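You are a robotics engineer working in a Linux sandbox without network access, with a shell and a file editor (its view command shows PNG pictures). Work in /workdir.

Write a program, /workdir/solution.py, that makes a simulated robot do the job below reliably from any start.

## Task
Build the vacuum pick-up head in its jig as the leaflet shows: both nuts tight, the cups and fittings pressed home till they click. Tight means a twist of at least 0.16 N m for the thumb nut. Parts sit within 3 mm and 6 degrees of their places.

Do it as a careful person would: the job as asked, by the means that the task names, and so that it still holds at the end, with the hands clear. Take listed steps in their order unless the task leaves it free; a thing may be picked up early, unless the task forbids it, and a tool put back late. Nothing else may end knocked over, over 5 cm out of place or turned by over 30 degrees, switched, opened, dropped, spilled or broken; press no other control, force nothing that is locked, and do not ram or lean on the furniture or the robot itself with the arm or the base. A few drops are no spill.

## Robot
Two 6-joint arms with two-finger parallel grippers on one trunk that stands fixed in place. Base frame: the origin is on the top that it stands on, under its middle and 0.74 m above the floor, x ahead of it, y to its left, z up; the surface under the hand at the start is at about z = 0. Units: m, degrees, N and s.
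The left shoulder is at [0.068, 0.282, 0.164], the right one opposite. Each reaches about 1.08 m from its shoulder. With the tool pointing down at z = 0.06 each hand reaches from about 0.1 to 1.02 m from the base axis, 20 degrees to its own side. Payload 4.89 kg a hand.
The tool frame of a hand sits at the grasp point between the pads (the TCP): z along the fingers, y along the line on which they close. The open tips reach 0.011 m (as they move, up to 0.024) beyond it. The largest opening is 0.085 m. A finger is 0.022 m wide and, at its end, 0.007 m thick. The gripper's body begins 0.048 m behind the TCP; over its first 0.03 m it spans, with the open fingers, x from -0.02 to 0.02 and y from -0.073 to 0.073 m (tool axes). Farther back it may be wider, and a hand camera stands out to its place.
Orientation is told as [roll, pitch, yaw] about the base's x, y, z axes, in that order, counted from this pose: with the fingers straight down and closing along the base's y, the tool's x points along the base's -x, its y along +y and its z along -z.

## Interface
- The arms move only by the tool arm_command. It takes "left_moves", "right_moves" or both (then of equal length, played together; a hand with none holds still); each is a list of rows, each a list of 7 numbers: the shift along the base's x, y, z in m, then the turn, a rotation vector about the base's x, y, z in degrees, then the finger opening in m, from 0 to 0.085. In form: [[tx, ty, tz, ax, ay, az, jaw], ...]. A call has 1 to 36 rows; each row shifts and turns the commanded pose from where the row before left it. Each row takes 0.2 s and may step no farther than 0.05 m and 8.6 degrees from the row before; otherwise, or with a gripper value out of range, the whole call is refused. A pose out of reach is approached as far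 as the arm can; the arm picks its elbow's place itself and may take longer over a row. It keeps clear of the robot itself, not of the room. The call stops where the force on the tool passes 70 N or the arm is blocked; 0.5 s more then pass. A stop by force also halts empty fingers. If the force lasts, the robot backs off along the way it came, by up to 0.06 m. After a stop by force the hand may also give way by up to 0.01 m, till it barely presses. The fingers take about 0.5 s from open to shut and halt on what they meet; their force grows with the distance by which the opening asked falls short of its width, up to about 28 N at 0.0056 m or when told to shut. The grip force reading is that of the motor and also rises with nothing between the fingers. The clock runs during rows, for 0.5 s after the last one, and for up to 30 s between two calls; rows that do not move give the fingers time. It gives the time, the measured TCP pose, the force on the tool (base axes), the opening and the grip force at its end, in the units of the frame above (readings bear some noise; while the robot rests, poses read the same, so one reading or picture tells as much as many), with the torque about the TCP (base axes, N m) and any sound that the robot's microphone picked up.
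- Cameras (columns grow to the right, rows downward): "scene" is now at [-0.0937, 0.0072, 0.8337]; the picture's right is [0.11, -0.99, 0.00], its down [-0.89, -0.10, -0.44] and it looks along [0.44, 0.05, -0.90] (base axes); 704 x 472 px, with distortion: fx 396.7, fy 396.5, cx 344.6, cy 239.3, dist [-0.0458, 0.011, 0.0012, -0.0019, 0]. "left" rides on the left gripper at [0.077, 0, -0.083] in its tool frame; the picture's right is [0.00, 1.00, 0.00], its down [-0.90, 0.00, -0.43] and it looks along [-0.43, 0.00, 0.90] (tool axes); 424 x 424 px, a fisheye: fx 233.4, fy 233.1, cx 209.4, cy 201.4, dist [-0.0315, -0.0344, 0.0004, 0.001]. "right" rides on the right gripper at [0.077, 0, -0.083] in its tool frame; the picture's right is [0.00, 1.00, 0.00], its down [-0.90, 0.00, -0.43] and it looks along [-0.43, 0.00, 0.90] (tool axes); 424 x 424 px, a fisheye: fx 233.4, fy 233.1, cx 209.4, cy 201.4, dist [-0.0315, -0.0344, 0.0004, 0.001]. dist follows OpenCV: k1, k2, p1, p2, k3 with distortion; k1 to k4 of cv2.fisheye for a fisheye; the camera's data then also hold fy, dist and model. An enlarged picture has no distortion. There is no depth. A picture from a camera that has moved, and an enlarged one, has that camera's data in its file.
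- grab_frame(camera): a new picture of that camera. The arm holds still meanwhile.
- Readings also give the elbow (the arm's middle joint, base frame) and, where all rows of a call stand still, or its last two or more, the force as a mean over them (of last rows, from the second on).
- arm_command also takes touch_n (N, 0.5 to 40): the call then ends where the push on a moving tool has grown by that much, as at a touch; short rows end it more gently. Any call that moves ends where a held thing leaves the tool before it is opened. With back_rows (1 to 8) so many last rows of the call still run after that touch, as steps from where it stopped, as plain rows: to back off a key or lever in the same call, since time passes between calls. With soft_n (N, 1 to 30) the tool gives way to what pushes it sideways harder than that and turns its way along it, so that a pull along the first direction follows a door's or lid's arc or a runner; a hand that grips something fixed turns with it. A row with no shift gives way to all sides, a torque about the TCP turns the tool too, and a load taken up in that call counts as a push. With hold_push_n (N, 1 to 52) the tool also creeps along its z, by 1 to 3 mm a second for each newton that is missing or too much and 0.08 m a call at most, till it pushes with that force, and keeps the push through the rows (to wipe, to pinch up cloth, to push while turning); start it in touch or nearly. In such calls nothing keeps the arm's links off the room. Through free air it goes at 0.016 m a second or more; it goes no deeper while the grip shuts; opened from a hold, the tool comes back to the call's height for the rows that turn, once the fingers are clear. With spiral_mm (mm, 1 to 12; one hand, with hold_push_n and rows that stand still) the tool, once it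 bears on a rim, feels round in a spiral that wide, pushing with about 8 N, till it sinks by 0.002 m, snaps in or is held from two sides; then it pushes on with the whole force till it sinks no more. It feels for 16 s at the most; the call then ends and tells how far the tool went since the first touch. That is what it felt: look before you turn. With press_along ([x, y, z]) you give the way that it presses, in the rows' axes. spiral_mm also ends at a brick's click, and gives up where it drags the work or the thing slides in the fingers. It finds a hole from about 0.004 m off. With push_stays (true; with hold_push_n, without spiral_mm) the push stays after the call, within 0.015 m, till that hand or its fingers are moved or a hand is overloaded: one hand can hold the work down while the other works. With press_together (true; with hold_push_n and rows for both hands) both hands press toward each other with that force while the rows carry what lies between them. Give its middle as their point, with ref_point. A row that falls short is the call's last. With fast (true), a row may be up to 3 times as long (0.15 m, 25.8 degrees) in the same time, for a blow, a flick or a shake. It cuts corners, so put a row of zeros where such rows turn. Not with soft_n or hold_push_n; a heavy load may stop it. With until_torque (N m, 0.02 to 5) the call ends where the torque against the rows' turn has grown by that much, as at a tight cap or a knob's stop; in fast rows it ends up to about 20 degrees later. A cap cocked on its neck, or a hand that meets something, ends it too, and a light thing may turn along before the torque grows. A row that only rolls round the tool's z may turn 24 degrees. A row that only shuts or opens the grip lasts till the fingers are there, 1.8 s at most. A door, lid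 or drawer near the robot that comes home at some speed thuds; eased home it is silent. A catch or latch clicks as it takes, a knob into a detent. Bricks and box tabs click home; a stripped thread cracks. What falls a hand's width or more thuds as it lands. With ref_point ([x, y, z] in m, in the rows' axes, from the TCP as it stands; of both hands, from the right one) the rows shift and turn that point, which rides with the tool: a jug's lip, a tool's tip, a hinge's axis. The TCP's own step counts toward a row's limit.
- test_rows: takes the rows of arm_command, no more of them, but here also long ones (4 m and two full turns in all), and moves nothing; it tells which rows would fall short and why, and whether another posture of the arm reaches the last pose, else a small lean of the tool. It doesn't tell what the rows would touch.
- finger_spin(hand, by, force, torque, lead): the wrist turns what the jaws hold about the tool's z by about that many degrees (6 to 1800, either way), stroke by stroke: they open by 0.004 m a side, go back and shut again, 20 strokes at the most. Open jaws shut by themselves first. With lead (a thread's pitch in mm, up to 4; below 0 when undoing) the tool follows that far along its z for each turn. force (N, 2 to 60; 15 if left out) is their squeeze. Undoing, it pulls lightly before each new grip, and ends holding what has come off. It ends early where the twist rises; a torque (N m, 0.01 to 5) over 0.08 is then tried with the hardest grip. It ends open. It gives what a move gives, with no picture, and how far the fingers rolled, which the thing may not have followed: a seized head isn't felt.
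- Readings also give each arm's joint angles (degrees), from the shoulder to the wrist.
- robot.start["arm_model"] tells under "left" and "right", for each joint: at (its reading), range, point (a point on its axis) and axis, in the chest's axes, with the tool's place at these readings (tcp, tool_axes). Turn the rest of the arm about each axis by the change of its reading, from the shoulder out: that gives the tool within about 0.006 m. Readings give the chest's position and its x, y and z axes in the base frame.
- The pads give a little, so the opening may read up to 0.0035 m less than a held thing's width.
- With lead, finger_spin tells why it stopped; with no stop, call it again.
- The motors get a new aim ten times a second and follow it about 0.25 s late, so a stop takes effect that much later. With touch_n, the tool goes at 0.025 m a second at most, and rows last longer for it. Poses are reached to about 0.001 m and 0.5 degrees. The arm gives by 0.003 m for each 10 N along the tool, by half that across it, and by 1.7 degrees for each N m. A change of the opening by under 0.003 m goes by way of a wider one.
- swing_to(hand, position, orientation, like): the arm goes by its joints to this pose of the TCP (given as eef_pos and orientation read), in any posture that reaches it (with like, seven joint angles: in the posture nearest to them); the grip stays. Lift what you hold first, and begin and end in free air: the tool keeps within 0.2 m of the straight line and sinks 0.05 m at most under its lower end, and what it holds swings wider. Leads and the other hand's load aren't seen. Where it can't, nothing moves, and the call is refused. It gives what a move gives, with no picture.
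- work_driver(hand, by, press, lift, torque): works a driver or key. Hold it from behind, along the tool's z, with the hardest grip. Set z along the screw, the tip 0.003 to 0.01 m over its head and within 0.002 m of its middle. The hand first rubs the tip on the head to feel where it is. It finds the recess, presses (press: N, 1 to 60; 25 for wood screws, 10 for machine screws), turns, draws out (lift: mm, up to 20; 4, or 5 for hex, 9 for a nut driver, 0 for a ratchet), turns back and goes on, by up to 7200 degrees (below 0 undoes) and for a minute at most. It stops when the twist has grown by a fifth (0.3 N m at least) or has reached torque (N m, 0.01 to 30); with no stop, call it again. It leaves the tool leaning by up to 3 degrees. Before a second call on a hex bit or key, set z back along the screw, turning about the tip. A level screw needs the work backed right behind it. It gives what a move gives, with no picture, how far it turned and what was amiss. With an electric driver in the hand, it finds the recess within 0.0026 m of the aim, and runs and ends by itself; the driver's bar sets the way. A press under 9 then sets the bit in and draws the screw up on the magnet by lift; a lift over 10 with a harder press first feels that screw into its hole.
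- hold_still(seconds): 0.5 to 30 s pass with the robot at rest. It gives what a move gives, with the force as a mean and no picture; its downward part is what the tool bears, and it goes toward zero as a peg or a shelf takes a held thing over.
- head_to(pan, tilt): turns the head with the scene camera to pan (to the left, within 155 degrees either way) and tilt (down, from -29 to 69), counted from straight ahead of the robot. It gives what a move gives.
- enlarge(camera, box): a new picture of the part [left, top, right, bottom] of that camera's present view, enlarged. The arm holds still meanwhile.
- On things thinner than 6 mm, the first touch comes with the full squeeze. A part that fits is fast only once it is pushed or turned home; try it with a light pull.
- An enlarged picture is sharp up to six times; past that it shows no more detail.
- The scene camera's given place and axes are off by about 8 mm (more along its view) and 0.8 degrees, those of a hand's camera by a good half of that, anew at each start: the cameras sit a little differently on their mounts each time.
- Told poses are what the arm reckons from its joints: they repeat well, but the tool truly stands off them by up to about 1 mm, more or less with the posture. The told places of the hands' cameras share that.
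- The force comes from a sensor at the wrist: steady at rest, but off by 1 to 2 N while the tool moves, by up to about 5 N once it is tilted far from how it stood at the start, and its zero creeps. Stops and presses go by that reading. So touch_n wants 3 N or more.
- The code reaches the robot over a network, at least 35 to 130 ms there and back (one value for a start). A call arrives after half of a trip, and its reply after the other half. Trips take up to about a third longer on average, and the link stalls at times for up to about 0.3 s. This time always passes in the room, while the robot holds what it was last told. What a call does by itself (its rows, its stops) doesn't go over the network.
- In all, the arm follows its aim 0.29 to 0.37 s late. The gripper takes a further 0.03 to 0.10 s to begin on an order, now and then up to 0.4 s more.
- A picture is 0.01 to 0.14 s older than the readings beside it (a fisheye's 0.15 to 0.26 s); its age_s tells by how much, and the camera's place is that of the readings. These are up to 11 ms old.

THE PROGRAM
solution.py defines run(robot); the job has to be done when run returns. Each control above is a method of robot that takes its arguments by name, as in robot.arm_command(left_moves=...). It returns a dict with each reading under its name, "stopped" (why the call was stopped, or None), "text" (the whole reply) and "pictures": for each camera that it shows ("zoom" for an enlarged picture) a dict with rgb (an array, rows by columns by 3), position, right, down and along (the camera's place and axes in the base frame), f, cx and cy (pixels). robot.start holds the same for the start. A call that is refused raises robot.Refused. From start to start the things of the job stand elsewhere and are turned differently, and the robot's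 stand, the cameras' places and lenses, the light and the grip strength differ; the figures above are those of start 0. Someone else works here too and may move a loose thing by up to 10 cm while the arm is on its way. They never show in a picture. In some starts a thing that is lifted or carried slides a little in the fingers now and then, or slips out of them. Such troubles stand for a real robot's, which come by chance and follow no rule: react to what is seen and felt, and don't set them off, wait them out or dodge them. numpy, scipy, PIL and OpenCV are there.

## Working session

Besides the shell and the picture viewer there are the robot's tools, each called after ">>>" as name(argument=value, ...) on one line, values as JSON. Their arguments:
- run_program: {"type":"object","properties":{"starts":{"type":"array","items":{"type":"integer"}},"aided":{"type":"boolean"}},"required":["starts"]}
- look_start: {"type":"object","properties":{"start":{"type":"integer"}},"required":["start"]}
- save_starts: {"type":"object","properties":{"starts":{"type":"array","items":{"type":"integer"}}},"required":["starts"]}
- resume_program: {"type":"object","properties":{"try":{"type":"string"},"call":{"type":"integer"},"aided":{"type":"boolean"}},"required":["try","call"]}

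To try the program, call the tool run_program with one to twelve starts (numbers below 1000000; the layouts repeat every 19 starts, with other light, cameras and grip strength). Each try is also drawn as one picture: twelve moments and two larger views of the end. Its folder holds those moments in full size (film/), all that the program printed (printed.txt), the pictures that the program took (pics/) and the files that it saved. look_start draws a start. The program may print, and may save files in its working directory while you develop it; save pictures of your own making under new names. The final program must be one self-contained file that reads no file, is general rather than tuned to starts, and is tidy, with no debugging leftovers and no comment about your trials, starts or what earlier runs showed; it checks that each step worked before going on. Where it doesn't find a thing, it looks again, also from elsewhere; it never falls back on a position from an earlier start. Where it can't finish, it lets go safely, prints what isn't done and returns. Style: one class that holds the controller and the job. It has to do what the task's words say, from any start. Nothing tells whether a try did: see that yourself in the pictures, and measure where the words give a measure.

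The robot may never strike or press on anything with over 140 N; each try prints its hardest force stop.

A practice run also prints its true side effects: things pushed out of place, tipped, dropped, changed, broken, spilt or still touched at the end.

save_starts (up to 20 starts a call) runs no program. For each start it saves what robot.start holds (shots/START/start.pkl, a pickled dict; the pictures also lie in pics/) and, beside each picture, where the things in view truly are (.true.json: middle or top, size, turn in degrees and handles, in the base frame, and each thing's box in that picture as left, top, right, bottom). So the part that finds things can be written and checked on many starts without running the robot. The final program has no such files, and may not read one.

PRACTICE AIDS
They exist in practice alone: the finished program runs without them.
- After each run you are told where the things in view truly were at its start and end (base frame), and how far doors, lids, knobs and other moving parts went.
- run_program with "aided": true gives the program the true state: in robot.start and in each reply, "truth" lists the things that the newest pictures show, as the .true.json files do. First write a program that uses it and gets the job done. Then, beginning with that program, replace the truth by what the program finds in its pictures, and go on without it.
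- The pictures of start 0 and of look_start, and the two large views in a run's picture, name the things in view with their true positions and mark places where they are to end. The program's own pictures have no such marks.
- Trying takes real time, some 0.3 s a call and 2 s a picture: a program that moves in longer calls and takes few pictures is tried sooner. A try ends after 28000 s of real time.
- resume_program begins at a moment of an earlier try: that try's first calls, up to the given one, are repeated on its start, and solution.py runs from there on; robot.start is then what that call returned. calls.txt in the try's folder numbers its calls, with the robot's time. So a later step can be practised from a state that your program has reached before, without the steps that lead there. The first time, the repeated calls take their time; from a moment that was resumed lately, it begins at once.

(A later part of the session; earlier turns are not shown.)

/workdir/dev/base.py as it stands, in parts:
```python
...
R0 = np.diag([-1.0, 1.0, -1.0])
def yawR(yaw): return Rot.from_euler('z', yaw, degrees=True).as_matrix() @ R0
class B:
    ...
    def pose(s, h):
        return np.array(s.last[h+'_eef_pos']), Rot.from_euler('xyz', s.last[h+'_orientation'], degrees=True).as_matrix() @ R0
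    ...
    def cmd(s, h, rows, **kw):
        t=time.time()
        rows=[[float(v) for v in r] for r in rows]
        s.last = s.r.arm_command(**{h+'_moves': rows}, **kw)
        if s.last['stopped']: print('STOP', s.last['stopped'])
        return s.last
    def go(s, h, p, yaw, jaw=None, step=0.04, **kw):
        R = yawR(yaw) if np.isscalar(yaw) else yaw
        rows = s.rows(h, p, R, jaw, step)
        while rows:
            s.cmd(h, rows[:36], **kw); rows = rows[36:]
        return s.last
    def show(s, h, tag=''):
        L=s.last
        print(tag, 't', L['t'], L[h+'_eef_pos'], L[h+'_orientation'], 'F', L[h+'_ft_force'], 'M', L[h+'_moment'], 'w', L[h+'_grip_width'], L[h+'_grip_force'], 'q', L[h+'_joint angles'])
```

>>> run_program(starts=[0])

```text
start 0: the program ran to its end; ended at 16 s after 21 calls; force stops 0; side effects: none; picture: runs/003_start0/film.png
truly, at the start (base frame, m): vacuum manifold middle [0.435, 0.251, 0.021], turned -72.0 degrees; cover plate middle [0.391, -0.212, 0.017], turned -108.0 degrees; cup stem middle [0.194, 0.247, 0.028], turned -116.0 degrees; stem buffer middle [0.127, 0.228, 0.018], turned -116.0 degrees; cup stem middle [0.174, 0.206, 0.028], turned -116.0 degrees; stem buffer middle [0.107, 0.187, 0.018], turned -116.0 degrees; cup stem middle [0.153, 0.164, 0.028], turned -116.0 degrees; stem buffer middle [0.086, 0.146, 0.018], turned -116.0 degrees; cup stem middle [0.133, 0.123, 0.028], turned -116.0 degrees; suction cup middle [0.22, -0.185, 0.022], turned -99.0 degrees; suction cup middle [0.212, -0.23, 0.022], turned -99.0 degrees; suction cup middle [0.205, -0.276, 0.022], turned -99.0 degrees; suction cup middle [0.197, -0.321, 0.022], turned -99.0 degrees; air fitting middle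 [0.256, -0.284, 0.021], turned -99.0 degrees; air fitting middle [0.271, -0.193, 0.021], turned -99.0 degrees; vacuum sensor middle [0.249, -0.329, 0.027], turned -99.0 degrees
truly, at the end (base frame, m): vacuum manifold middle [0.435, 0.251, 0.021], turned -72.0 degrees; cover plate middle [0.391, -0.212, 0.017], turned -108.0 degrees; stem buffer middle [0.147, 0.27, 0.018], turned -116.0 degrees; cup stem middle [0.194, 0.247, 0.028], turned -116.0 degrees; stem buffer middle [0.127, 0.228, 0.018], turned -116.0 degrees; cup stem middle [0.174, 0.206, 0.028], turned -116.0 degrees; stem buffer middle [0.107, 0.187, 0.018], turned -116.0 degrees; cup stem middle [0.153, 0.164, 0.028], turned -116.0 degrees; stem buffer middle [0.086, 0.146, 0.018], turned -116.0 degrees; cup stem middle [0.133, 0.123, 0.028], turned -116.0 degrees; suction cup middle [0.22, -0.185, 0.022], turned -99.0 degrees; suction cup middle [0.212, -0.23, 0.022], turned -99.0 degrees; suction cup middle [0.205, -0.276, 0.022], turned -99.0 degrees; suction cup middle [0.197, -0.321, 0.022], turned -99.0 degrees; air fitting middle [0.256, -0.284, 0.021], turned -99.0 degrees; air fitting middle [0.271, -0.193, 0.021], turned -99.0 degrees
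 has an f, cx and cy of its own
{'position': array([0.3238, 0.2505, 0.2039]), 'right': array([-2.e-04,  1.e+00, -8.e-04]), 'down': array([9.030e-01, 6.000e-04, 4.297e-01]), 'along': array([ 4.297e-01, -6.000e-04, -9.030e-01]), 'f': 657.8, 'cx': 209.9, 'cy': 216.5, 'age_s': 0.236} (424, 424, 3)
{'position': array([0.3238, 0.2505, 0.2039]), 'right': array([-2.e-04,  1.e+00, -7.e-04]), 'down': array([9.030e-01, 6.000e-04, 4.297e-01]), 'along': array([ 4.297e-01, -6.000e-04, -9.030e-01]), 'f': 170.7, 'cx': 210.2, 'cy': 271.8, 'age_s': 0.249} (424, 424, 3)
0.41126108169555664 {'stopped': None, 'text': "left hand would fall short: row 9, 10, 11, 12, 13, 14, 15, 16 (row 9: the arm would meet the robot's body; short by 0.021 m and 0.0 degrees; no clear posture reaches the last pose from here; it does with the tool turned by [15.0, 0.0, 0.0] degrees about the base axes)", 'left hand would fall short': "row 9, 10, 11, 12, 13, 14, 15, 16 (row 9: the arm would meet the robot's body; short by 0.021 m and 0.0 degrees; no clear posture reaches the last pose from here; it does with the tool turned by [15.0, 0.0, 0.0] degrees about the base axes)", 'pictures': {}}
1.0943577289581299 {'stopped': None, 'text': 'every row is in reach', 'every row is in reach': '', 'pictures': {}}
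1.3390350341796875 {'stopped': None, 'text': 'right hand would fall short: row 2 (row 2: the arm would meet the other arm; short by 0.05 m and 0.0 degrees; no clear posture reaches the last pose from here; it does with the tool turned by [21.0, 21.0, 0.0] degrees about the base axes)', 'right hand would fall short': 'row 2 (row 2: the arm would meet the other arm; short by 0.05 m and 0.0 degrees; no clear posture reaches the last pose from here; it does with the tool turned by [21.0, 21.0, 0.0] degrees about the base axes)', 'pictures': {}}
1.0831489562988281 t 7.1 [0.4207, 0.2501, 0.1199] [0.1, 0.1, 45.0] F [-0.2, -0.3, -0.2] M [0.02, -0.03, -0.01] w 0.0851 0.1 q [5.6, -6.1, 0.0, 131.0, 124.7, 90.0, 50.5]
1.2716219425201416 t 9.2 [0.4204, 0.2502, 0.1197] [0.0, 0.1, 89.9] F [-0.1, 0.2, -0.1] M [-0.04, -0.01, 0.0] w 0.0851 0.0 q [5.5, -6.2, 0.0, 131.2, 124.9, 89.9, 95.5]
2.4538724422454834 t 13.5 [0.4204, 0.2499, 0.1194] [-0.2, 0.1, -44.9] F [0.3, 0.0, -0.1] M [-0.01, 0.03, 0.0] w 0.0851 0.0 q [5.5, -6.1, 0.0, 131.2, 124.9, 89.9, -39.4]
1.2295165061950684 t 15.6 [0.4196, 0.2497, 0.1202] [0.2, 0.0, -90.2] F [0.2, -0.1, 0.0] M [0.01, 0.03, 0.0] w 0.0851 0.1 q [5.6, -6.4, 0.0, 131.4, 125.1, 90.0, -84.6]
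```

```bash
cd /workdir; d=$(ls -d runs/* | tail -1); echo $d; cat $d/printed.txt; ls $d/pics; cat $d/calls.txt
```

```text
runs/003_start0
/workdir/runs/003_start0 ['.link', 'solution.py', 'printed.txt', 'pics'] True
1.3053278923034668 t: 1.9
left_eef_pos: [0.4202, 0.3004, 0.2497]
left_orientation: [0.0, -0.2, 0.0]
left_ft_force: [0.4, -0.3, 0.1]
left_moment: [0.05, 0.08, 0.0]
left_grip_width: 0.0851
left_grip_force: 0.1
left_joint angles: [-2.3, -17.8, 0.0, 119.2, 101.5, 90.0, -2.4]
left_elbow: [-0.0701, 0.408, 0.5691]
right_eef_pos: [0.5413, -0.2648, 0.3185]
right_orientation: [0.0, 0.0, -0.1]
right_ft_force: [-0.4, 0.0, 0.0]
right_moment: [0.01, -0.06, 0.04]
right_grip_width: 0.0851
right_grip_force: 0.1
right_joint angles: [2.5, -0.5, 0.0, 94.6, 94.2, 90.0, 2.6]
right_elbow: [0.0559, -0.413, 0.5891]
left joints allow a turn about the tool's z of: [170.0, -170.0]
chest position: [-0.0001, 0.0001, 0.164]
chest axes: [[1.0, 0.0001, 0.0], [-0.0001, 1.0, 0.0], [0.0, 0.0, 1.0]]
head pan, tilt: [6.2, 63.9] ['stopped', 'text', 't', 'left_eef_pos', 'left_orientation', 'left_ft_force', 'left_moment', 'left_grip_width', 'left_grip_force', 'left_joint angles', 'left_elbow', 'right_eef_pos', 'right_orientation', 'right_ft_force', 'right_moment', 'right_grip_width', 'right_grip_force', 'right_joint angles', 'right_elbow', "left joints allow a turn about the tool's z of", 'chest position', 'chest axes', 'head pan, tilt', 'pictures'] []
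1.0348761081695557
 t 3.5 [0.3993, 0.2499, 0.1212] [0.1, 0.1, 0.0] F [0.6, 0.0, -0.1] M [0.0, 0.1, 0.02] w 0.0851 0.1 q [6.0, -9.3, 0.0, 133.5, 124.1, 90.1, 6.0]
0.5734186172485352
 t 4.6 [0.3994, 0.2501, 0.1212] [0.0, 0.0, 0.0] F [0.4, -0.3, 0.0] M [0.02, 0.06, 0.01] w 0.0851 0.0 q [5.9, -9.3, 0.0, 133.5, 124.2, 90.0, 5.9]
1.1923415660858154 taken ['stopped', 'text', 'taken', 'pictures']
{'position': array([0.3238, 0.2505, 0.2039]), 'right': array([-3.e-04,  1.e+00, -8.e-04]), 'down': array([9.030e-01, 6.000e-04, 4.298e-01]), 'along': array([ 4.298e-01, -6.000e-04, -9.030e-01]), 'f': 233.4, 'cx': 209.4, 'cy': 201.4, 'fy': 233.1, 'dist': array([-0.0315, -0.0344,  0.0004,  0.001 ]), 'model': 'fisheye', 'age_s': 0.223}
0.7943594455718994 2.82 times; it has an f, cx and cy of its own
{'position': array([0.3238, 0.2505, 0.2039]), 'right': array([-2.e-04,  1.e+00, -8.e-04]), 'down': array([9.030e-01, 6.000e-04, 4.297e-01]), 'along': array([ 4.297e-01, -6.000e-04, -9.030e-01]), 'f': 657.8, 'cx': 209.9, 'cy': 216.5, 'age_s': 0.236} (424, 424, 3)
{'position': array([0.3238, 0.2505, 0.2039]), 'right': array([-2.e-04,  1.e+00, -7.e-04]), 'down': array([9.030e-01, 6.000e-04, 4.297e-01]), 'along': array([ 4.297e-01, -6.000e-04, -9.030e-01]), 'f': 170.7, 'cx': 210.2, 'cy': 271.8, 'age_s': 0.249} (424, 424, 3)
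0.41126108169555664 {'stopped': None, 'text': "left hand would fall short: row 9, 10, 11, 12, 13, 14, 15, 16 (row 9: the arm would meet the robot's body; short by 0.021 m and 0.0 degrees; no clear posture reaches the last pose from here; it does with the tool turned by [15.0, 0.0, 0.0] degrees about the base axes)", 'left hand would fall short': "row 9, 10, 11, 12, 13, 14, 15, 16 (row 9: the arm would meet the robot's body; short by 0.021 m and 0.0 degrees; no clear posture reaches the last pose from here; it does with the tool turned by [15.0, 0.0, 0.0] degrees about the base axes)", 'pictures': {}}
1.0943577289581299 {'stopped': None, 'text': 'every row is in reach', 'every row is in reach': '', 'pictures': {}}
1.3390350341796875 {'stopped': None, 'text': 'right hand would fall short: row 2 (row 2: the arm would meet the other arm; short by 0.05 m and 0.0 degrees; no clear posture reaches the last pose from here; it does with the tool turned by [21.0, 21.0, 0.0] degrees about the base axes)', 'right hand would fall short': 'row 2 (row 2: the arm would meet the other arm; short by 0.05 m and 0.0 degrees; no clear posture reaches the last pose from here; it does with the tool turned by [21.0, 21.0, 0.0] degrees about the base axes)', 'pictures': {}}
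1.0831489562988281 t 7.1 [0.4207, 0.2501, 0.1199] [0.1, 0.1, 45.0] F [-0.2, -0.3, -0.2] M [0.02, -0.03, -0.01] w 0.0851 0.1 q [5.6, -6.1, 0.0, 131.0, 124.7, 90.0, 50.5]
1.2716219425201416 t 9.2 [0.4204, 0.2502, 0.1197] [0.0, 0.1, 89.9] F [-0.1, 0.2, -0.1] M [-0.04, -0.01, 0.0] w 0.0851 0.0 q [5.5, -6.2, 0.0, 131.2, 124.9, 89.9, 95.5]
2.4538724422454834 t 13.5 [0.4204, 0.2499, 0.1194] [-0.2, 0.1, -44.9] F [0.3, 0.0, -0.1] M [-0.01, 0.03, 0.0] w 0.0851 0.0 q [5.5, -6.1, 0.0, 131.2, 124.9, 89.9, -39.4]
1.2295165061950684 t 15.6 [0.4196, 0.2497, 0.1202] [0.2, 0.0, -90.2] F [0.2, -0.1, 0.0] M [0.01, 0.03, 0.0] w 0.0851 0.1 q [5.6, -6.4, 0.0, 131.4, 125.1, 90.0, -84.6]
000_left.json
000_left.png
000_right.json
000_right.png
000_scene.json
000_scene.png
004_left.json
004_left.png
005_zoom.json
005_zoom.png
006_zoom.json
006_zoom.png
012_left.json
012_left.png
013_zoom.json
013_zoom.png
015_left.json
015_left.png
016_zoom.json
016_zoom.png
019_left.json
019_left.png
020_zoom.json
020_zoom.png
022_left.json
022_left.png
023_zoom.json
023_zoom.png
1 1.9 s arm_command
2 3.5 s arm_command
3 4.6 s hold_still
4 4.7 s grab_frame
5 4.8 s enlarge
6 4.8 s enlarge
7 5.1 s test_rows
8 5.1 s test_rows
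9 5.2 s test_rows
10 7.1 s arm_command
11 7.2 s grab_frame
12 7.3 s enlarge
13 9.2 s arm_command
14 9.3 s grab_frame
15 9.4 s enlarge
16 13.5 s arm_command
17 13.6 s grab_frame
18 13.7 s enlarge
19 15.6 s arm_command
20 15.7 s grab_frame
21 15.7 s enlarge
```

```bash
cd /workdir; cat > dev/mont.py <<'EOF'
import sys, cv2, numpy as np, os
def mont(files, out, cols=3, size=None, label=True):
    ims=[]
    for f in files:
        im=cv2.imread(f) if isinstance(f,str) else f
        if size: 
            k=size/max(im.shape[:2]); im=cv2.resize(im,None,fx=k,fy=k,interpolation=cv2.INTER_AREA if k<1 else cv2.INTER_CUBIC)
        if label and isinstance(f,str): cv2.putText(im,os.path.basename(f)[:-4],(4,14),0,0.45,(0,255,255),1)
        ims.append(im)
    H=max(i.shape[0] for i in ims); W=max(i.shape[1] for i in ims)
    rows=(len(ims)+cols-1)//cols
    M=np.zeros((rows*H,cols*W,3),np.uint8)
    for k,i in enumerate(ims): M[k//cols*H:k//cols*H+i.shape[0],k%cols*W:k%cols*W+i.shape[1]]=i
    cv2.imwrite(out,M)
if __name__=='__main__':
    mont(sys.argv[4:], sys.argv[1], int(sys.argv[2]), int(sys.argv[3]) or None)
EOF
d=runs/003_start0/pics; python3 dev/mont.py pics/a.png 3 0 $d/004_left.png $d/005_zoom.png $d/012_left.png $d/015_left.png $d/016_zoom.png $d/022_left.png
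```

```text
(no output)
```

View /workdir/pics/a.png

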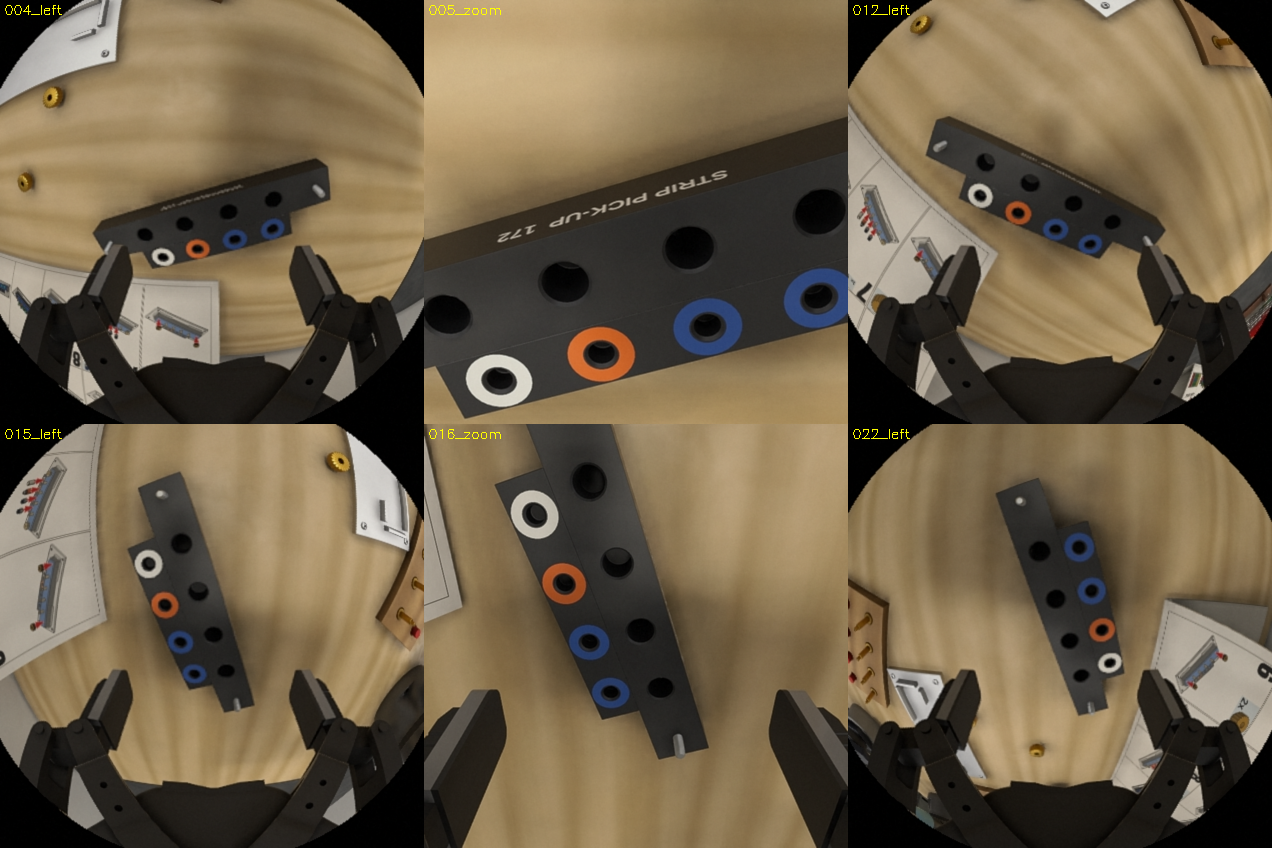

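```bash
cd /workdir; cat > dev/lay.py <<'EOF'
import json, numpy as np, glob, collections
def layout(i):
    g=collections.defaultdict(list)
    for f in glob.glob(f'/workdir/shots/{i}/pics/*.true.json'):
        for x in json.load(open(f))['things']:
            if not any(np.allclose(x['centre'],y['centre'],atol=2e-3) for y in g[x['name']]): g[x['name']].append(x)
    return g
if __name__=='__main__':
  for i in range(19):
    g=layout(i)
    s=np.array([x['centre'][:2] for x in g['cup stem']]); yaw=np.radians(g['cup stem'][0]['yaw'])
    u=np.array([np.cos(yaw),np.sin(yaw)]); v=np.array([-u[1],u[0]])
    s0=s[np.argmax(s@u)]
    S=np.array([s0-k*0.046*u for k in range(4)]); Bf=S-0.052*v
    dl=lambda P: np.round(np.linalg.norm(P-[0.06,0.42],axis=1),3)
    dr=lambda P: np.round(np.linalg.norm(P-[0.06,-0.42],axis=1),3)
    c=np.array([x['centre'][:2] for x in g['suction cup']])
    print(i,'buf',np.round(Bf[[0,3]],3).tolist(),'dL',dl(Bf),'stem dL',dl(S),'cups',c[[0,-1]].tolist(),dr(c), [ (x['centre'],x['size']) for n in g for x in g[n] if 'nut' in n or (i==1 and 'sil' in n)])
EOF
python3 dev/lay.py
```

```text
0 buf [[0.086, 0.146], [0.147, 0.27]] dL [0.275 0.237 0.203 0.173] stem dL [0.306 0.272 0.242 0.218] cups [[0.22, -0.185], [0.197, -0.321]] [0.284 0.243 0.204 0.169] []
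1 buf [[0.133, 0.175], [0.111, 0.311]] dL [0.256 0.21  0.165 0.12 ] stem dL [0.267 0.224 0.183 0.144] cups [[0.086, -0.141], [0.159, -0.258]] [0.28  0.245 0.214 0.19 ] [([0.154, -0.152, 0.027], [0.017, 0.017, 0.042])]
2 buf [[0.242, 0.258], [0.19, 0.385]] dL [0.244 0.204 0.166 0.135] stem dL [0.271 0.235 0.204 0.179] cups [[0.18, -0.163], [0.144, -0.296]] [0.284 0.239 0.194 0.15 ] []
3 buf [[0.214, 0.289], [0.295, 0.4]] dL [0.202 0.204 0.216 0.236] stem dL [0.254 0.256 0.265 0.282] cups [[0.069, -0.132], [0.143, -0.249]] [0.288 0.251 0.218 0.19 ] []
4 buf [[0.1, 0.148], [0.162, 0.271]] dL [0.275 0.239 0.207 0.181] stem dL [0.308 0.277 0.249 0.228] cups [[0.203, -0.277], [0.173, -0.412]] [0.202 0.165 0.134 0.113] []
5 buf [[0.236, 0.258], [0.251, 0.396]] dL [0.239 0.215 0.199 0.192] stem dL [0.283 0.262 0.249 0.244] cups [[0.187, -0.194], [0.172, -0.331]] [0.259 0.218 0.179 0.143] []
6 buf [[0.149, 0.176], [0.078, 0.295]] dL [0.26  0.215 0.17  0.127] stem dL [0.255 0.209 0.163 0.117] cups [[0.127, -0.151], [0.092, -0.236]] [0.277 0.231 0.187] []
7 buf [[0.106, 0.143], [0.111, 0.281]] dL [0.281 0.236 0.192 0.148] stem dL [0.296 0.253 0.213 0.175] cups [[0.215, -0.168], [0.176, -0.3]] [0.296 0.252 0.209 0.167] []
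8 buf [[0.206, 0.274], [0.267, 0.398]] dL [0.207 0.197 0.197 0.208] stem dL [0.257 0.248 0.249 0.257] cups [[0.224, -0.186], [0.159, -0.308]] [0.286 0.24  0.195 0.149] []
9 buf [[0.085, 0.19], [0.109, 0.326]] dL [0.231 0.188 0.145 0.106] stem dL [0.251 0.211 0.175 0.144] cups [[0.188, -0.182], [0.157, -0.317]] [0.27  0.226 0.183 0.141] [([0.314, 0.059, 0.008], [0.022, 0.022, 0.015]), ([0.359, 0.013, 0.008], [0.022, 0.022, 0.015])]
10 buf [[0.147, 0.194], [0.121, 0.33]] dL [0.242 0.197 0.152 0.109] stem dL [0.256 0.214 0.174 0.138] cups [[0.109, -0.045], [0.106, -0.183]] [0.378 0.332 0.287 0.241] []
11 buf [[0.207, 0.311], [0.288, 0.422]] dL [0.183 0.188 0.204 0.228] stem dL [0.235 0.239 0.252 0.272] cups [[0.088, -0.141], [0.168, -0.254]] [0.28  0.248 0.219 0.198] []
12 buf [[0.273, 0.243], [0.266, 0.381]] dL [0.277 0.248 0.225 0.209] stem dL [0.317 0.292 0.273 0.26 ] cups [[0.11, -0.181], [0.139, -0.316]] [0.244 0.203 0.164 0.131] []
13 buf [[0.182, 0.277], [0.223, 0.409]] dL [0.188 0.168 0.159 0.163] stem dL [0.234 0.218 0.211 0.214] cups [[0.092, -0.051], [0.113, -0.187]] [0.37  0.326 0.283 0.239] []
14 buf [[0.209, 0.229], [0.244, 0.363]] dL [0.242 0.217 0.2   0.193] stem dL [0.285 0.264 0.251 0.245] cups [[0.15, -0.164], [0.089, -0.288]] [0.271 0.225 0.18  0.135] []
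15 buf [[0.089, 0.167], [0.099, 0.304]] dL [0.255 0.21  0.165 0.122] stem dL [0.269 0.227 0.187 0.15 ] cups [[0.22, -0.141], [0.206, -0.278]] [0.322 0.281 0.241 0.204] []
16 buf [[0.244, 0.243], [0.199, 0.374]] dL [0.255 0.215 0.178 0.146] stem dL [0.283 0.247 0.216 0.19 ] cups [[0.187, -0.203], [0.169, -0.34]] [0.251 0.209 0.171 0.135] []
17 buf [[0.225, 0.264], [0.176, 0.393]] dL [0.227 0.187 0.15  0.119] stem dL [0.254 0.219 0.188 0.165] cups [[0.204, -0.137], [0.127, -0.251]] [0.318 0.272 0.227 0.182] []
18 buf [[0.21, 0.25], [0.19, 0.386]] dL [0.227 0.19  0.158 0.135] stem dL [0.259 0.227 0.201 0.184] cups [[0.168, -0.159], [0.115, -0.286]] [0.282 0.237 0.191 0.145] []
```

```bash
cd /workdir; cat >> dev/base.py <<'EOF'
BASE={'left':np.array([0.06,0.42]),'right':np.array([0.06,-0.42])}
SG={'left':1,'right':-1}
def arc(b,h,dir_to,r_to,z_to,rel_to=0):
    """move in arm-plane coordinates"""
    p,R=b.pose(h); d=p[:2]-BASE[h]; off=0.134
    r0=np.sqrt(d@d-off**2); a0=np.degrees(np.arctan2(d[1],d[0])+SG[h]*np.arctan2(off,r0))
    a0q=-b.last[h+'_joint angles'][0]*SG[h]; a0+=360*round((a0q-a0)/360)
    y0=b.last[h+'_orientation'][2]; rel0=(y0-a0+180)%360-180
    n=int(max(abs(dir_to-a0)/5, abs(dir_to+rel_to-a0-rel0)/8, abs(r_to-r0)/0.02, abs(z_to-p[2])/0.02,1))+1
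    rows=[]; pp=p; RR=R
    for k in range(1,n+1):
        f=k/n; a=np.radians(a0+(dir_to-a0)*f); r=r0+(r_to-r0)*f
        q=np.array([*(BASE[h]+r*np.array([np.cos(a),np.sin(a)])+SG[h]*off*np.array([np.sin(a),-np.cos(a)])),p[2]+(z_to-p[2])*f])
        Rn=yawR(np.degrees(a)+rel0+(rel_to-rel0)*f)
        rows.append([*(q-pp),*Rot.from_matrix(Rn@RR.T).as_rotvec(degrees=True),b.jaw[h]]); pp=q; RR=Rn
    while rows:
        b.cmd(h,rows[:36]); rows=rows[36:]
def test(b,h,poses,jaw=0.03):
    p,R=b.pose(h); rows=[]
    for q,Rn in poses:
        rows.append([float(v) for v in [*(np.array(q)-p),*Rot.from_matrix(Rn@R.T).as_rotvec(degrees=True),jaw]]); p=np.array(q); R=Rn
    return b.r.test_rows(**{h+'_moves':rows})['text']
EOF
cat > dev/e2.py <<'EOF'
def run(robot):
    b=B(robot)
    arc(b,'left',10,0.36,0.35); arc(b,'left',140,0.36,0.35); b.show('left')
    robot.grab_frame(camera='left'); robot.grab_frame(camera='scene')
    arc(b,'right',0,0.36,0.25); b.show('right')
    arc(b,'right',55,0.50,0.20); b.show('right')
    robot.grab_frame(camera='scene')
    for rad in (0.105,0.12,0.14,0.17):
        for ang in (-85,-60,-30,0):
            p=np.array([0.06+rad*np.cos(np.radians(ang)),0.42+rad*np.sin(np.radians(ang)),0.041])
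            R=yawR(ang+180)
            print(rad,ang,test(b,'right',[([0.3,0.25,0.2],yawR(90)),(p+[0,0,0.06],R),(p,R)]))
    for p in ([0.085,0.19],[0.086,0.146],[0.1,0.12],[0.089,0.167]):
        for yaw in (45,90,135,180):
            R=yawR(yaw); p3=np.array([*p,0.041])
            print(p,yaw,test(b,'right',[([0.3,0.15,0.2],yawR(90)),(p3+[0,0,0.06],R),(p3,R)]))
    # fine motion
    b.go('right',[0.25,0.0,0.1],0); b.show('right')
    for d in [(0,0,0)]*3+[(0.0002,0,0)]*6+[(-0.0002,0,0)]*6+[(0,0.0005,0)]*3+[(0,-0.0005,0)]*3+[(0,0,-0.001)]*3+[(0,0,0.001)]*3+[(0,0,0)]*2:
        b.cmd('right',[[*d,0,0,0,0.085]]); b.show('right',d)
    b.last=robot.hold_still(seconds=2); b.show('right')
EOF
cat dev/base.py dev/e2.py > solution.py
```

```text
(no output)
```

>>> run_program(starts=[0])

```text
start 0: the program ran to its end; ended at 49 s after 70 calls; force stops 0; side effects: none; picture: runs/004_start0/film.png
truly, at the start (base frame, m): vacuum manifold middle [0.435, 0.251, 0.021], turned -72.0 degrees; cover plate middle [0.391, -0.212, 0.017], turned -108.0 degrees; cup stem middle [0.194, 0.247, 0.028], turned -116.0 degrees; stem buffer middle [0.127, 0.228, 0.018], turned -116.0 degrees; cup stem middle [0.174, 0.206, 0.028], turned -116.0 degrees; stem buffer middle [0.107, 0.187, 0.018], turned -116.0 degrees; cup stem middle [0.153, 0.164, 0.028], turned -116.0 degrees; stem buffer middle [0.086, 0.146, 0.018], turned -116.0 degrees; cup stem middle [0.133, 0.123, 0.028], turned -116.0 degrees; suction cup middle [0.22, -0.185, 0.022], turned -99.0 degrees; suction cup middle [0.212, -0.23, 0.022], turned -99.0 degrees; suction cup middle [0.205, -0.276, 0.022], turned -99.0 degrees; suction cup middle [0.197, -0.321, 0.022], turned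 -99.0 degrees; air fitting middle [0.256, -0.284, 0.021], turned -99.0 degrees; air fitting middle [0.271, -0.193, 0.021], turned -99.0 degrees; vacuum sensor middle [0.249, -0.329, 0.027], turned -99.0 degrees
truly, at the end (base frame, m): vacuum manifold middle [0.435, 0.251, 0.021], turned -72.0 degrees; cover plate middle [0.391, -0.212, 0.017], turned -108.0 degrees; stem buffer middle [0.147, 0.27, 0.018], turned -116.0 degrees; cup stem middle [0.194, 0.247, 0.028], turned -116.0 degrees; stem buffer middle [0.127, 0.228, 0.018], turned -116.0 degrees; cup stem middle [0.174, 0.206, 0.028], turned -116.0 degrees; stem buffer middle [0.107, 0.187, 0.018], turned -116.0 degrees; cup stem middle [0.153, 0.164, 0.028], turned -116.0 degrees; stem buffer middle [0.086, 0.146, 0.018], turned -116.0 degrees; cup stem middle [0.133, 0.123, 0.028], turned -116.0 degrees; suction cup middle [0.22, -0.185, 0.022], turned -99.0 degrees; suction cup middle [0.212, -0.23, 0.022], turned -99.0 degrees; suction cup middle [0.205, -0.276, 0.022], turned -99.0 degrees; suction cup middle [0.197, -0.321, 0.022], turned -99.0 degrees; air fitting middle [0.256, -0.284, 0.021], turned -99.0 degrees; air fitting middle [0.271, -0.193, 0.021], turned -99.0 degrees
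0.2, 0.0, 0.0] F [0.0, 0.1, -0.4] M [0.01, 0.0, 0.01] w 0.0851 0.1 q [48.6, 4.6, 0.0, 124.2, 129.0, 89.9, 48.6]
(0, 0.0005, 0) t 34.1 [0.2499, 0.0001, 0.1] [0.2, 0.0, 0.0] F [0.1, -0.1, -0.5] M [0.04, 0.03, 0.0] w 0.0851 0.0 q [48.7, 4.7, 0.0, 124.1, 129.0, 89.9, 48.7]
(0, 0.0005, 0) t 35.1 [0.25, 0.0001, 0.1] [0.2, 0.0, 0.0] F [0.2, 0.1, -0.3] M [0.02, 0.03, 0.0] w 0.0851 0.0 q [48.7, 4.7, 0.0, 124.1, 129.0, 89.9, 48.7]
(0, 0.0005, 0) t 36.0 [0.2498, 0.0011, 0.1001] [0.2, 0.0, 0.0] F [0.3, -0.2, -0.5] M [0.06, 0.04, 0.01] w 0.0851 0.1 q [48.8, 4.8, 0.0, 124.0, 129.0, 89.9, 48.8]
(0, -0.0005, 0) t 36.9 [0.25, 0.0004, 0.1001] [0.2, 0.0, 0.0] F [-0.1, -0.2, 0.0] M [0.07, 0.0, -0.01] w 0.0851 0.0 q [48.7, 4.7, 0.0, 124.1, 129.0, 89.9, 48.7]
(0, -0.0005, 0) t 37.8 [0.2499, 0.0004, 0.1] [0.2, 0.0, 0.0] F [0.1, -0.1, -0.1] M [0.05, 0.03, 0.01] w 0.0851 0.0 q [48.7, 4.7, 0.0, 124.1, 129.0, 89.9, 48.7]
(0, -0.0005, 0) t 38.7 [0.25, -0.0008, 0.0999] [0.2, 0.0, 0.0] F [-0.2, 0.1, -0.2] M [0.02, 0.0, -0.02] w 0.0851 0.1 q [48.6, 4.6, 0.0, 124.2, 129.0, 89.9, 48.6]
(0, 0, -0.001) t 39.6 [0.2497, -0.0009, 0.099] [0.2, 0.0, 0.0] F [-0.3, 0.3, 0.1] M [-0.03, -0.03, 0.01] w 0.0851 0.1 q [48.6, 4.7, 0.0, 124.3, 129.2, 89.9, 48.6]
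(0, 0, -0.001) t 40.6 [0.2499, -0.0007, 0.0979] [0.2, 0.0, 0.0] F [0.0, 0.0, -0.3] M [0.03, 0.03, 0.0] w 0.0851 0.1 q [48.6, 4.8, 0.0, 124.4, 129.4, 89.9, 48.6]
(0, 0, -0.001) t 41.5 [0.2501, -0.0006, 0.0969] [0.2, 0.0, 0.0] F [0.3, 0.0, -0.3] M [0.04, 0.04, 0.0] w 0.0851 0.0 q [48.6, 4.9, 0.0, 124.5, 129.6, 89.9, 48.6]
(0, 0, 0.001) t 42.4 [0.2501, -0.0007, 0.0978] [0.2, 0.0, 0.0] F [-0.2, 0.5, -0.4] M [-0.06, -0.03, 0.0] w 0.0851 0.0 q [48.6, 4.8, 0.0, 124.4, 129.4, 89.9, 48.6]
(0, 0, 0.001) t 43.3 [0.2499, -0.0007, 0.099] [0.2, 0.0, 0.0] F [0.0, 0.3, -0.2] M [-0.02, 0.01, -0.01] w 0.0851 0.0 q [48.6, 4.7, 0.0, 124.3, 129.2, 89.9, 48.6]
(0, 0, 0.001) t 44.2 [0.2501, -0.0007, 0.0998] [0.2, 0.0, 0.0] F [0.3, 0.1, -0.4] M [0.01, 0.07, 0.0] w 0.0851 0.0 q [48.6, 4.6, 0.0, 124.2, 129.0, 89.9, 48.6]
(0, 0, 0) t 45.1 [0.2501, -0.0007, 0.0998] [0.2, 0.0, 0.0] F [0.3, -0.1, -0.1] M [0.03, 0.06, 0.0] w 0.0851 0.0 q [48.6, 4.6, 0.0, 124.2, 129.0, 89.9, 48.6]
(0, 0, 0) t 46.0 [0.2501, -0.0007, 0.0998] [0.2, 0.0, 0.0] F [0.2, 0.0, 0.0] M [0.02, 0.03, 0.0] w 0.0851 0.0 q [48.6, 4.6, 0.0, 124.2, 129.0, 89.9, 48.6]
 t 48.6 [0.2501, -0.0007, 0.0998] [0.2, 0.0, 0.0] F [0.2, 0.3, -0.1] M [-0.03, 0.05, 0.0] w 0.0851 0.1 q [48.6, 4.6, 0.0, 124.2, 129.0, 89.9, 48.6]
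```

```bash
cd /workdir; d=$(ls -d runs/* | tail -1); echo $d; cut -c1-230 $d/printed.txt | head -40; sed -n '36,80p' $d/printed.txt | cut -c1-90; ls $d/pics; python3 dev/mont.py pics/a.png 2 0 $d/pics/0[0-9][1-9]_*.png $d/pics/0[1-9]0_*.png $d/film/03*.png 2>&1 | tail -1
```

```text
runs/004_start0
 t 9.2 [-0.1305, 0.7543, 0.3503] [0.3, 0.0, 139.7] F [0.8, 0.5, -0.2] M [-0.07, 0.12, 0.0] w 0.0851 0.1 q [-139.8, -17.8, 0.0, 104.4, 86.5, 90.3, -0.1]
 t 11.5 [0.4196, -0.2861, 0.2503] [0.0, -0.2, -0.1] F [0.0, 0.1, 0.1] M [-0.01, 0.02, 0.03] w 0.0851 0.1 q [0.0, -17.1, 0.0, 118.6, 101.7, 90.0, 0.1]
 t 14.8 [0.2372, 0.0669, 0.1995] [0.0, 0.0, 55.1] F [-0.1, 0.2, 0.0] M [-0.02, -0.01, -0.01] w 0.0851 0.1 q [55.0, 4.9, 0.0, 106.9, 111.8, 90.0, -0.1]
0.105 -85 right hand would fall short: row 2, 3 (row 2: the arm would meet the other arm; short by 0.045 m and 1.0 degrees; no clear posture reaches the last pose from here)
0.105 -60 right hand would fall short: row 2, 3 (row 2: the arm would meet the other arm; short by 0.034 m and 5.0 degrees; no clear posture reaches the last pose from here; it does with the tool turned by [8.0, 29.0, 0.0] degrees
0.105 -30 right hand would fall short: row 2, 3 (row 2: the arm would meet the other arm; short by 0.036 m and 10.0 degrees; no clear posture reaches the last pose from here)
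0.105 0 right hand would fall short: row 2, 3 (row 2: the arm would meet the other arm; short by 0.058 m and 21.0 degrees; no clear posture reaches the last pose from here)
0.12 -85 right hand would fall short: row 2, 3 (row 2: the arm would meet the other arm; short by 0.013 m and 0.0 degrees; no clear posture reaches the last pose from here; it does with the tool turned by [10.0, 11.0, 0.0] degrees
0.12 -60 right hand would fall short: row 2, 3 (row 2: the arm would meet the other arm; short by 0.013 m and 2.0 degrees; no clear posture reaches the last pose from here; it does with the tool turned by [4.0, 14.0, 0.0] degrees 
0.12 -30 right hand would fall short: row 2, 3 (row 2: the arm would meet the other arm; short by 0.022 m and 6.0 degrees; no clear posture reaches the last pose from here; it does with the tool turned by [-4.0, 14.0, 0.0] degrees
0.12 0 right hand would fall short: row 2, 3 (row 2: the arm would meet the other arm; short by 0.051 m and 19.0 degrees; no clear posture reaches the last pose from here; it does with the tool turned by [21.0, 21.0, 0.0] degrees 
0.14 -85 every row is in reach
0.14 -60 every row is in reach
0.14 -30 right hand would fall short: row 3 (row 3: the arm would meet the other arm; short by 0.038 m and 0.0 degrees; another posture of the arm reaches the last pose)
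0.14 0 right hand would fall short: row 2, 3 (row 2: the arm would meet the other arm; short by 0.04 m and 16.0 degrees; no clear posture reaches the last pose from here; it does with the tool turned by [11.0, 11.0, 0.0] degrees a
0.17 -85 every row is in reach
0.17 -60 every row is in reach
0.17 -30 every row is in reach
0.17 0 right hand would fall short: row 2, 3 (row 2: the arm would meet the other arm; short by 0.028 m and 12.0 degrees; no clear posture reaches the last pose from here; it does with the tool turned by [15.0, 0.0, 0.0] degrees a
[0.085, 0.19] 45 every row is in reach
[0.085, 0.19] 90 every row is in reach
[0.085, 0.19] 135 every row is in reach
[0.085, 0.19] 180 every row is in reach
[0.086, 0.146] 45 every row is in reach
[0.086, 0.146] 90 every row is in reach
[0.086, 0.146] 135 every row is in reach
[0.086, 0.146] 180 every row is in reach
[0.1, 0.12] 45 every row is in reach
[0.1, 0.12] 90 every row is in reach
[0.1, 0.12] 135 every row is in reach
[0.1, 0.12] 180 every row is in reach
[0.089, 0.167] 45 every row is in reach
[0.089, 0.167] 90 every row is in reach
[0.089, 0.167] 135 every row is in reach
[0.089, 0.167] 180 every row is in reach
 t 19.5 [0.2499, 0.0, 0.0998] [0.2, 0.0, -0.1] F [0.2, 0.6, -0.4] M [-0.07, 0.03, 0.02] w 0.0851 0.1 q [48.7, 4.7, 0.0, 124.2, 129.0, 89.9, 48.7]
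(0, 0, 0) t 20.4 [0.2501, -0.0008, 0.1001] [0.2, 0.0, 0.0] F [-0.6, 0.4, -0.1] M [-0.05, -0.07, 0.02] w 0.0851 0.1 q [48.6, 4.6, 0.0, 124.2, 129.0, 89.9, 48.6]
(0, 0, 0) t 21.3 [0.2501, -0.0008, 0.1001] [0.2, 0.0, 0.0] F [0.0, 0.4, -0.2] M [-0.02, 0.02, 0.02] w 0.0851 0.0 q [48.6, 4.6, 0.0, 124.2, 129.0, 89.9, 48.6]
(0, 0, 0) t 22.2 [0.2501, -0.0008, 0.1001] [0.2, 0.0, 0.0] F [-0.2, 0.1, -0.2] M [0.01, -0.01, 0.03] w 0.0851 0.0 q [48.6, 4.6, 0.0, 124.2, 129.0, 89.9, 48.6]
(0.0002, 0, 0) t 23.1 [0.2501, -0.0008, 0.1001] [0.2, 0.0, 0.0] F [0.0, 0.4, -0.2] M [-0.03, 0.02, 0.02] w 0.0851 0.1 q [48.6, 4.6, 0.0, 124.2, 129.0, 89.9, 48.6]
 t 19.5 [0.2499, 0.0, 0.0998] [0.2, 0.0, -0.1] F [0.2, 0.6, -0.4] M [-0.07, 0.03, 0.02] w 
(0, 0, 0) t 20.4 [0.2501, -0.0008, 0.1001] [0.2, 0.0, 0.0] F [-0.6, 0.4, -0.1] M [-0.05, -
(0, 0, 0) t 21.3 [0.2501, -0.0008, 0.1001] [0.2, 0.0, 0.0] F [0.0, 0.4, -0.2] M [-0.02, 0.
(0, 0, 0) t 22.2 [0.2501, -0.0008, 0.1001] [0.2, 0.0, 0.0] F [-0.2, 0.1, -0.2] M [0.01, -0
(0.0002, 0, 0) t 23.1 [0.2501, -0.0008, 0.1001] [0.2, 0.0, 0.0] F [0.0, 0.4, -0.2] M [-0.0
(0.0002, 0, 0) t 24.1 [0.2501, -0.0008, 0.1001] [0.2, 0.0, 0.0] F [-0.1, 0.2, 0.0] M [0.01
(0.0002, 0, 0) t 25.0 [0.2501, -0.0008, 0.1001] [0.2, 0.0, 0.0] F [-0.2, 0.2, -0.2] M [-0.
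(0.0002, 0, 0) t 25.9 [0.2512, -0.0007, 0.1] [0.2, 0.0, 0.0] F [-0.1, 0.3, -0.2] M [-0.02,
(0.0002, 0, 0) t 26.8 [0.2512, -0.0007, 0.1001] [0.2, 0.0, 0.0] F [-0.2, 0.2, -0.1] M [0.0
(0.0002, 0, 0) t 27.7 [0.2512, -0.0007, 0.1] [0.2, 0.0, 0.0] F [-0.3, 0.2, -0.3] M [-0.01,
(-0.0002, 0, 0) t 28.6 [0.2512, -0.0007, 0.1001] [0.2, 0.0, 0.0] F [-0.1, 0.3, -0.3] M [-0
(-0.0002, 0, 0) t 29.5 [0.2512, -0.0007, 0.1] [0.2, 0.0, 0.0] F [-0.2, 0.3, -0.2] M [-0.02
(-0.0002, 0, 0) t 30.4 [0.2512, -0.0007, 0.1] [0.2, 0.0, 0.0] F [-0.1, 0.4, -0.3] M [-0.03
(-0.0002, 0, 0) t 31.4 [0.25, -0.0007, 0.1001] [0.2, 0.0, 0.0] F [0.1, 0.3, -0.5] M [-0.01
(-0.0002, 0, 0) t 32.3 [0.2501, -0.0007, 0.1] [0.2, 0.0, 0.0] F [-0.1, 0.3, -0.4] M [-0.03
(-0.0002, 0, 0) t 33.2 [0.2501, -0.0007, 0.1] [0.2, 0.0, 0.0] F [0.0, 0.1, -0.4] M [0.01, 
(0, 0.0005, 0) t 34.1 [0.2499, 0.0001, 0.1] [0.2, 0.0, 0.0] F [0.1, -0.1, -0.5] M [0.04, 0
(0, 0.0005, 0) t 35.1 [0.25, 0.0001, 0.1] [0.2, 0.0, 0.0] F [0.2, 0.1, -0.3] M [0.02, 0.03
(0, 0.0005, 0) t 36.0 [0.2498, 0.0011, 0.1001] [0.2, 0.0, 0.0] F [0.3, -0.2, -0.5] M [0.06
(0, -0.0005, 0) t 36.9 [0.25, 0.0004, 0.1001] [0.2, 0.0, 0.0] F [-0.1, -0.2, 0.0] M [0.07,
(0, -0.0005, 0) t 37.8 [0.2499, 0.0004, 0.1] [0.2, 0.0, 0.0] F [0.1, -0.1, -0.1] M [0.05, 
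(0, -0.0005, 0) t 38.7 [0.25, -0.0008, 0.0999] [0.2, 0.0, 0.0] F [-0.2, 0.1, -0.2] M [0.02
(0, 0, -0.001) t 39.6 [0.2497, -0.0009, 0.099] [0.2, 0.0, 0.0] F [-0.3, 0.3, 0.1] M [-0.03
(0, 0, -0.001) t 40.6 [0.2499, -0.0007, 0.0979] [0.2, 0.0, 0.0] F [0.0, 0.0, -0.3] M [0.03
(0, 0, -0.001) t 41.5 [0.2501, -0.0006, 0.0969] [0.2, 0.0, 0.0] F [0.3, 0.0, -0.3] M [0.04
(0, 0, 0.001) t 42.4 [0.2501, -0.0007, 0.0978] [0.2, 0.0, 0.0] F [-0.2, 0.5, -0.4] M [-0.0
(0, 0, 0.001) t 43.3 [0.2499, -0.0007, 0.099] [0.2, 0.0, 0.0] F [0.0, 0.3, -0.2] M [-0.02,
(0, 0, 0.001) t 44.2 [0.2501, -0.0007, 0.0998] [0.2, 0.0, 0.0] F [0.3, 0.1, -0.4] M [0.01,
(0, 0, 0) t 45.1 [0.2501, -0.0007, 0.0998] [0.2, 0.0, 0.0] F [0.3, -0.1, -0.1] M [0.03, 0.
(0, 0, 0) t 46.0 [0.2501, -0.0007, 0.0998] [0.2, 0.0, 0.0] F [0.2, 0.0, 0.0] M [0.02, 0.03
 t 48.6 [0.2501, -0.0007, 0.0998] [0.2, 0.0, 0.0] F [0.2, 0.3, -0.1] M [-0.03, 0.05, 0.0] 
000_left.json
000_left.png
000_right.json
000_right.png
000_scene.json
000_scene.png
004_left.json
004_left.png
005_scene.json
005_scene.png
009_scene.json
009_scene.png
AttributeError: 'NoneType' object has no attribute 'shape'
```

```bash
cd /workdir; cat >> dev/base.py <<'EOF'
CAMP=np.array([0.077,0,-0.083]); CAMR=np.array([[0,1,0],[-0.903,0,-0.4297],[-0.4297,0,0.903]])
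def zoom(b,h,pt,half):
    p,R=b.pose(h); pic=b.r.start['pictures'][h]
    v=CAMR@(R.T@(np.array(pt)-p)-CAMP); d=np.linalg.norm(v)
    th=np.arctan2(np.hypot(v[0],v[1]),v[2]); k=pic['dist']; td=th*(1+k[0]*th**2+k[1]*th**4)
    u=np.array([pic['cx'],pic['cy']])+pic['f']*td*v[:2]/max(np.hypot(v[0],v[1]),1e-9)
    s=max(pic['f']*half/d,20)
    u=np.clip(u,s,423-s)
    return b.r.enlarge(camera=h,box=[float(round(x)) for x in (u[0]-s,u[1]-s,u[0]+s,u[1]+s)])
def tiltR(yaw,pitch): return Rot.from_euler('z',yaw,degrees=True).as_matrix()@Rot.from_euler('y',pitch,degrees=True).as_matrix()@R0
def view(b,h,pt,yaw,z,ahead=0.0,pitch=0):
    """camera 'ahead' metres short of pt"""
    R=tiltR(yaw,pitch); f=np.array([np.cos(np.radians(yaw)),np.sin(np.radians(yaw)),0])
    p=np.array(pt)-ahead*f-R@CAMP; p[2]=z
    b.go(h,p,R); b.last=b.r.hold_still(seconds=0.6)
EOF
cat > dev/e3.py <<'EOF'
def run(robot):
    b=B(robot)
    M=np.array([0.435,0.251,0.028]); u=np.array([np.cos(np.radians(-72)),np.sin(np.radians(-72)),0])
    b.go('left',[0.42,0.30,0.25],0)
    for yaw,z,ah in ((0,0.12,0.04),(90,0.12,0.03),(-80,0.12,0.03),(45,0.09,0.07),(-40,0.16,0.0),(18,0.08,0.0),(18,0.08,0.12)):
        view(b,'left',M,yaw,z,ah); print('manifold',yaw); b.show('left')
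        zoom(b,'left',M,0.125)
        for s in (-0.08,0,0.08): zoom(b,'left',M+s*u,0.042)
    J=np.array([0.24,0.035,0.008])
    b.go('left',[0.40,0.2,0.2],0)
    for yaw,z,ah,dy in ((0,0.2,0.0,0),(0,0.08,0.0,0.1),(0,0.08,0.0,-0.1),(-90,0.08,0.08,0.1),(-90,0.08,0.08,-0.1),(-170,0.08,0.08,0.1),(-170,0.08,0.08,-0.1)):
        view(b,'left',J+[0,dy,0],yaw,z,ah); print('jig',yaw); b.show('left')
        robot.grab_frame(camera='left')
        zoom(b,'left',J+[0,dy,0],0.16 if dy==0 else 0.06)
    b.go('left',[0.35,0.1,0.2],-40)
    arc(b,'left',10,0.36,0.35); arc(b,'left',165,0.36,0.35); b.show('left')
    arc(b,'right',0,0.36,0.25)
    C=np.array([0.391,-0.212,0.02]); u=np.array([np.cos(np.radians(-108)),np.sin(np.radians(-108)),0])
    for yaw,z,ah in ((0,0.12,0.0),(90,0.12,0.03),(-60,0.1,0.06)):
        view(b,'right',C,yaw,z,ah); print('cover',yaw); b.show('right')
        zoom(b,'right',C,0.125)
        for s in (-0.08,0,0.08): zoom(b,'right',C+s*u,0.042)
    b.go('right',[0.35,-0.2,0.15],100)
    for yaw,z,ah in ((120,0.085,0.0),(170,0.085,0.11),(100,0.085,0.11)):
        for P in ([0.271,-0.193,0.025],[0.263,-0.238,0.025],[0.249,-0.329,0.025],[0.22,-0.185,0.022]):
            if yaw==100 and P[1]<-0.3: continue
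            view(b,'right',P,yaw,z,ah); print('tray2',yaw); b.show('right'); zoom(b,'right',P,0.028)
    b.go('right',[0.35,-0.1,0.15],60)
    for yaw,z,ah in ((60,0.085,0.0),(150,0.085,0.11)):
        for P in ([0.153,0.164,0.028],[0.107,0.187,0.02],[0.325,0.085,0.008]):
            view(b,'right',P,yaw,z,ah); print('tray1',yaw); b.show('right'); zoom(b,'right',P,0.028)
EOF
cat dev/base.py dev/e3.py > solution.py
```

```text
(no output)
```

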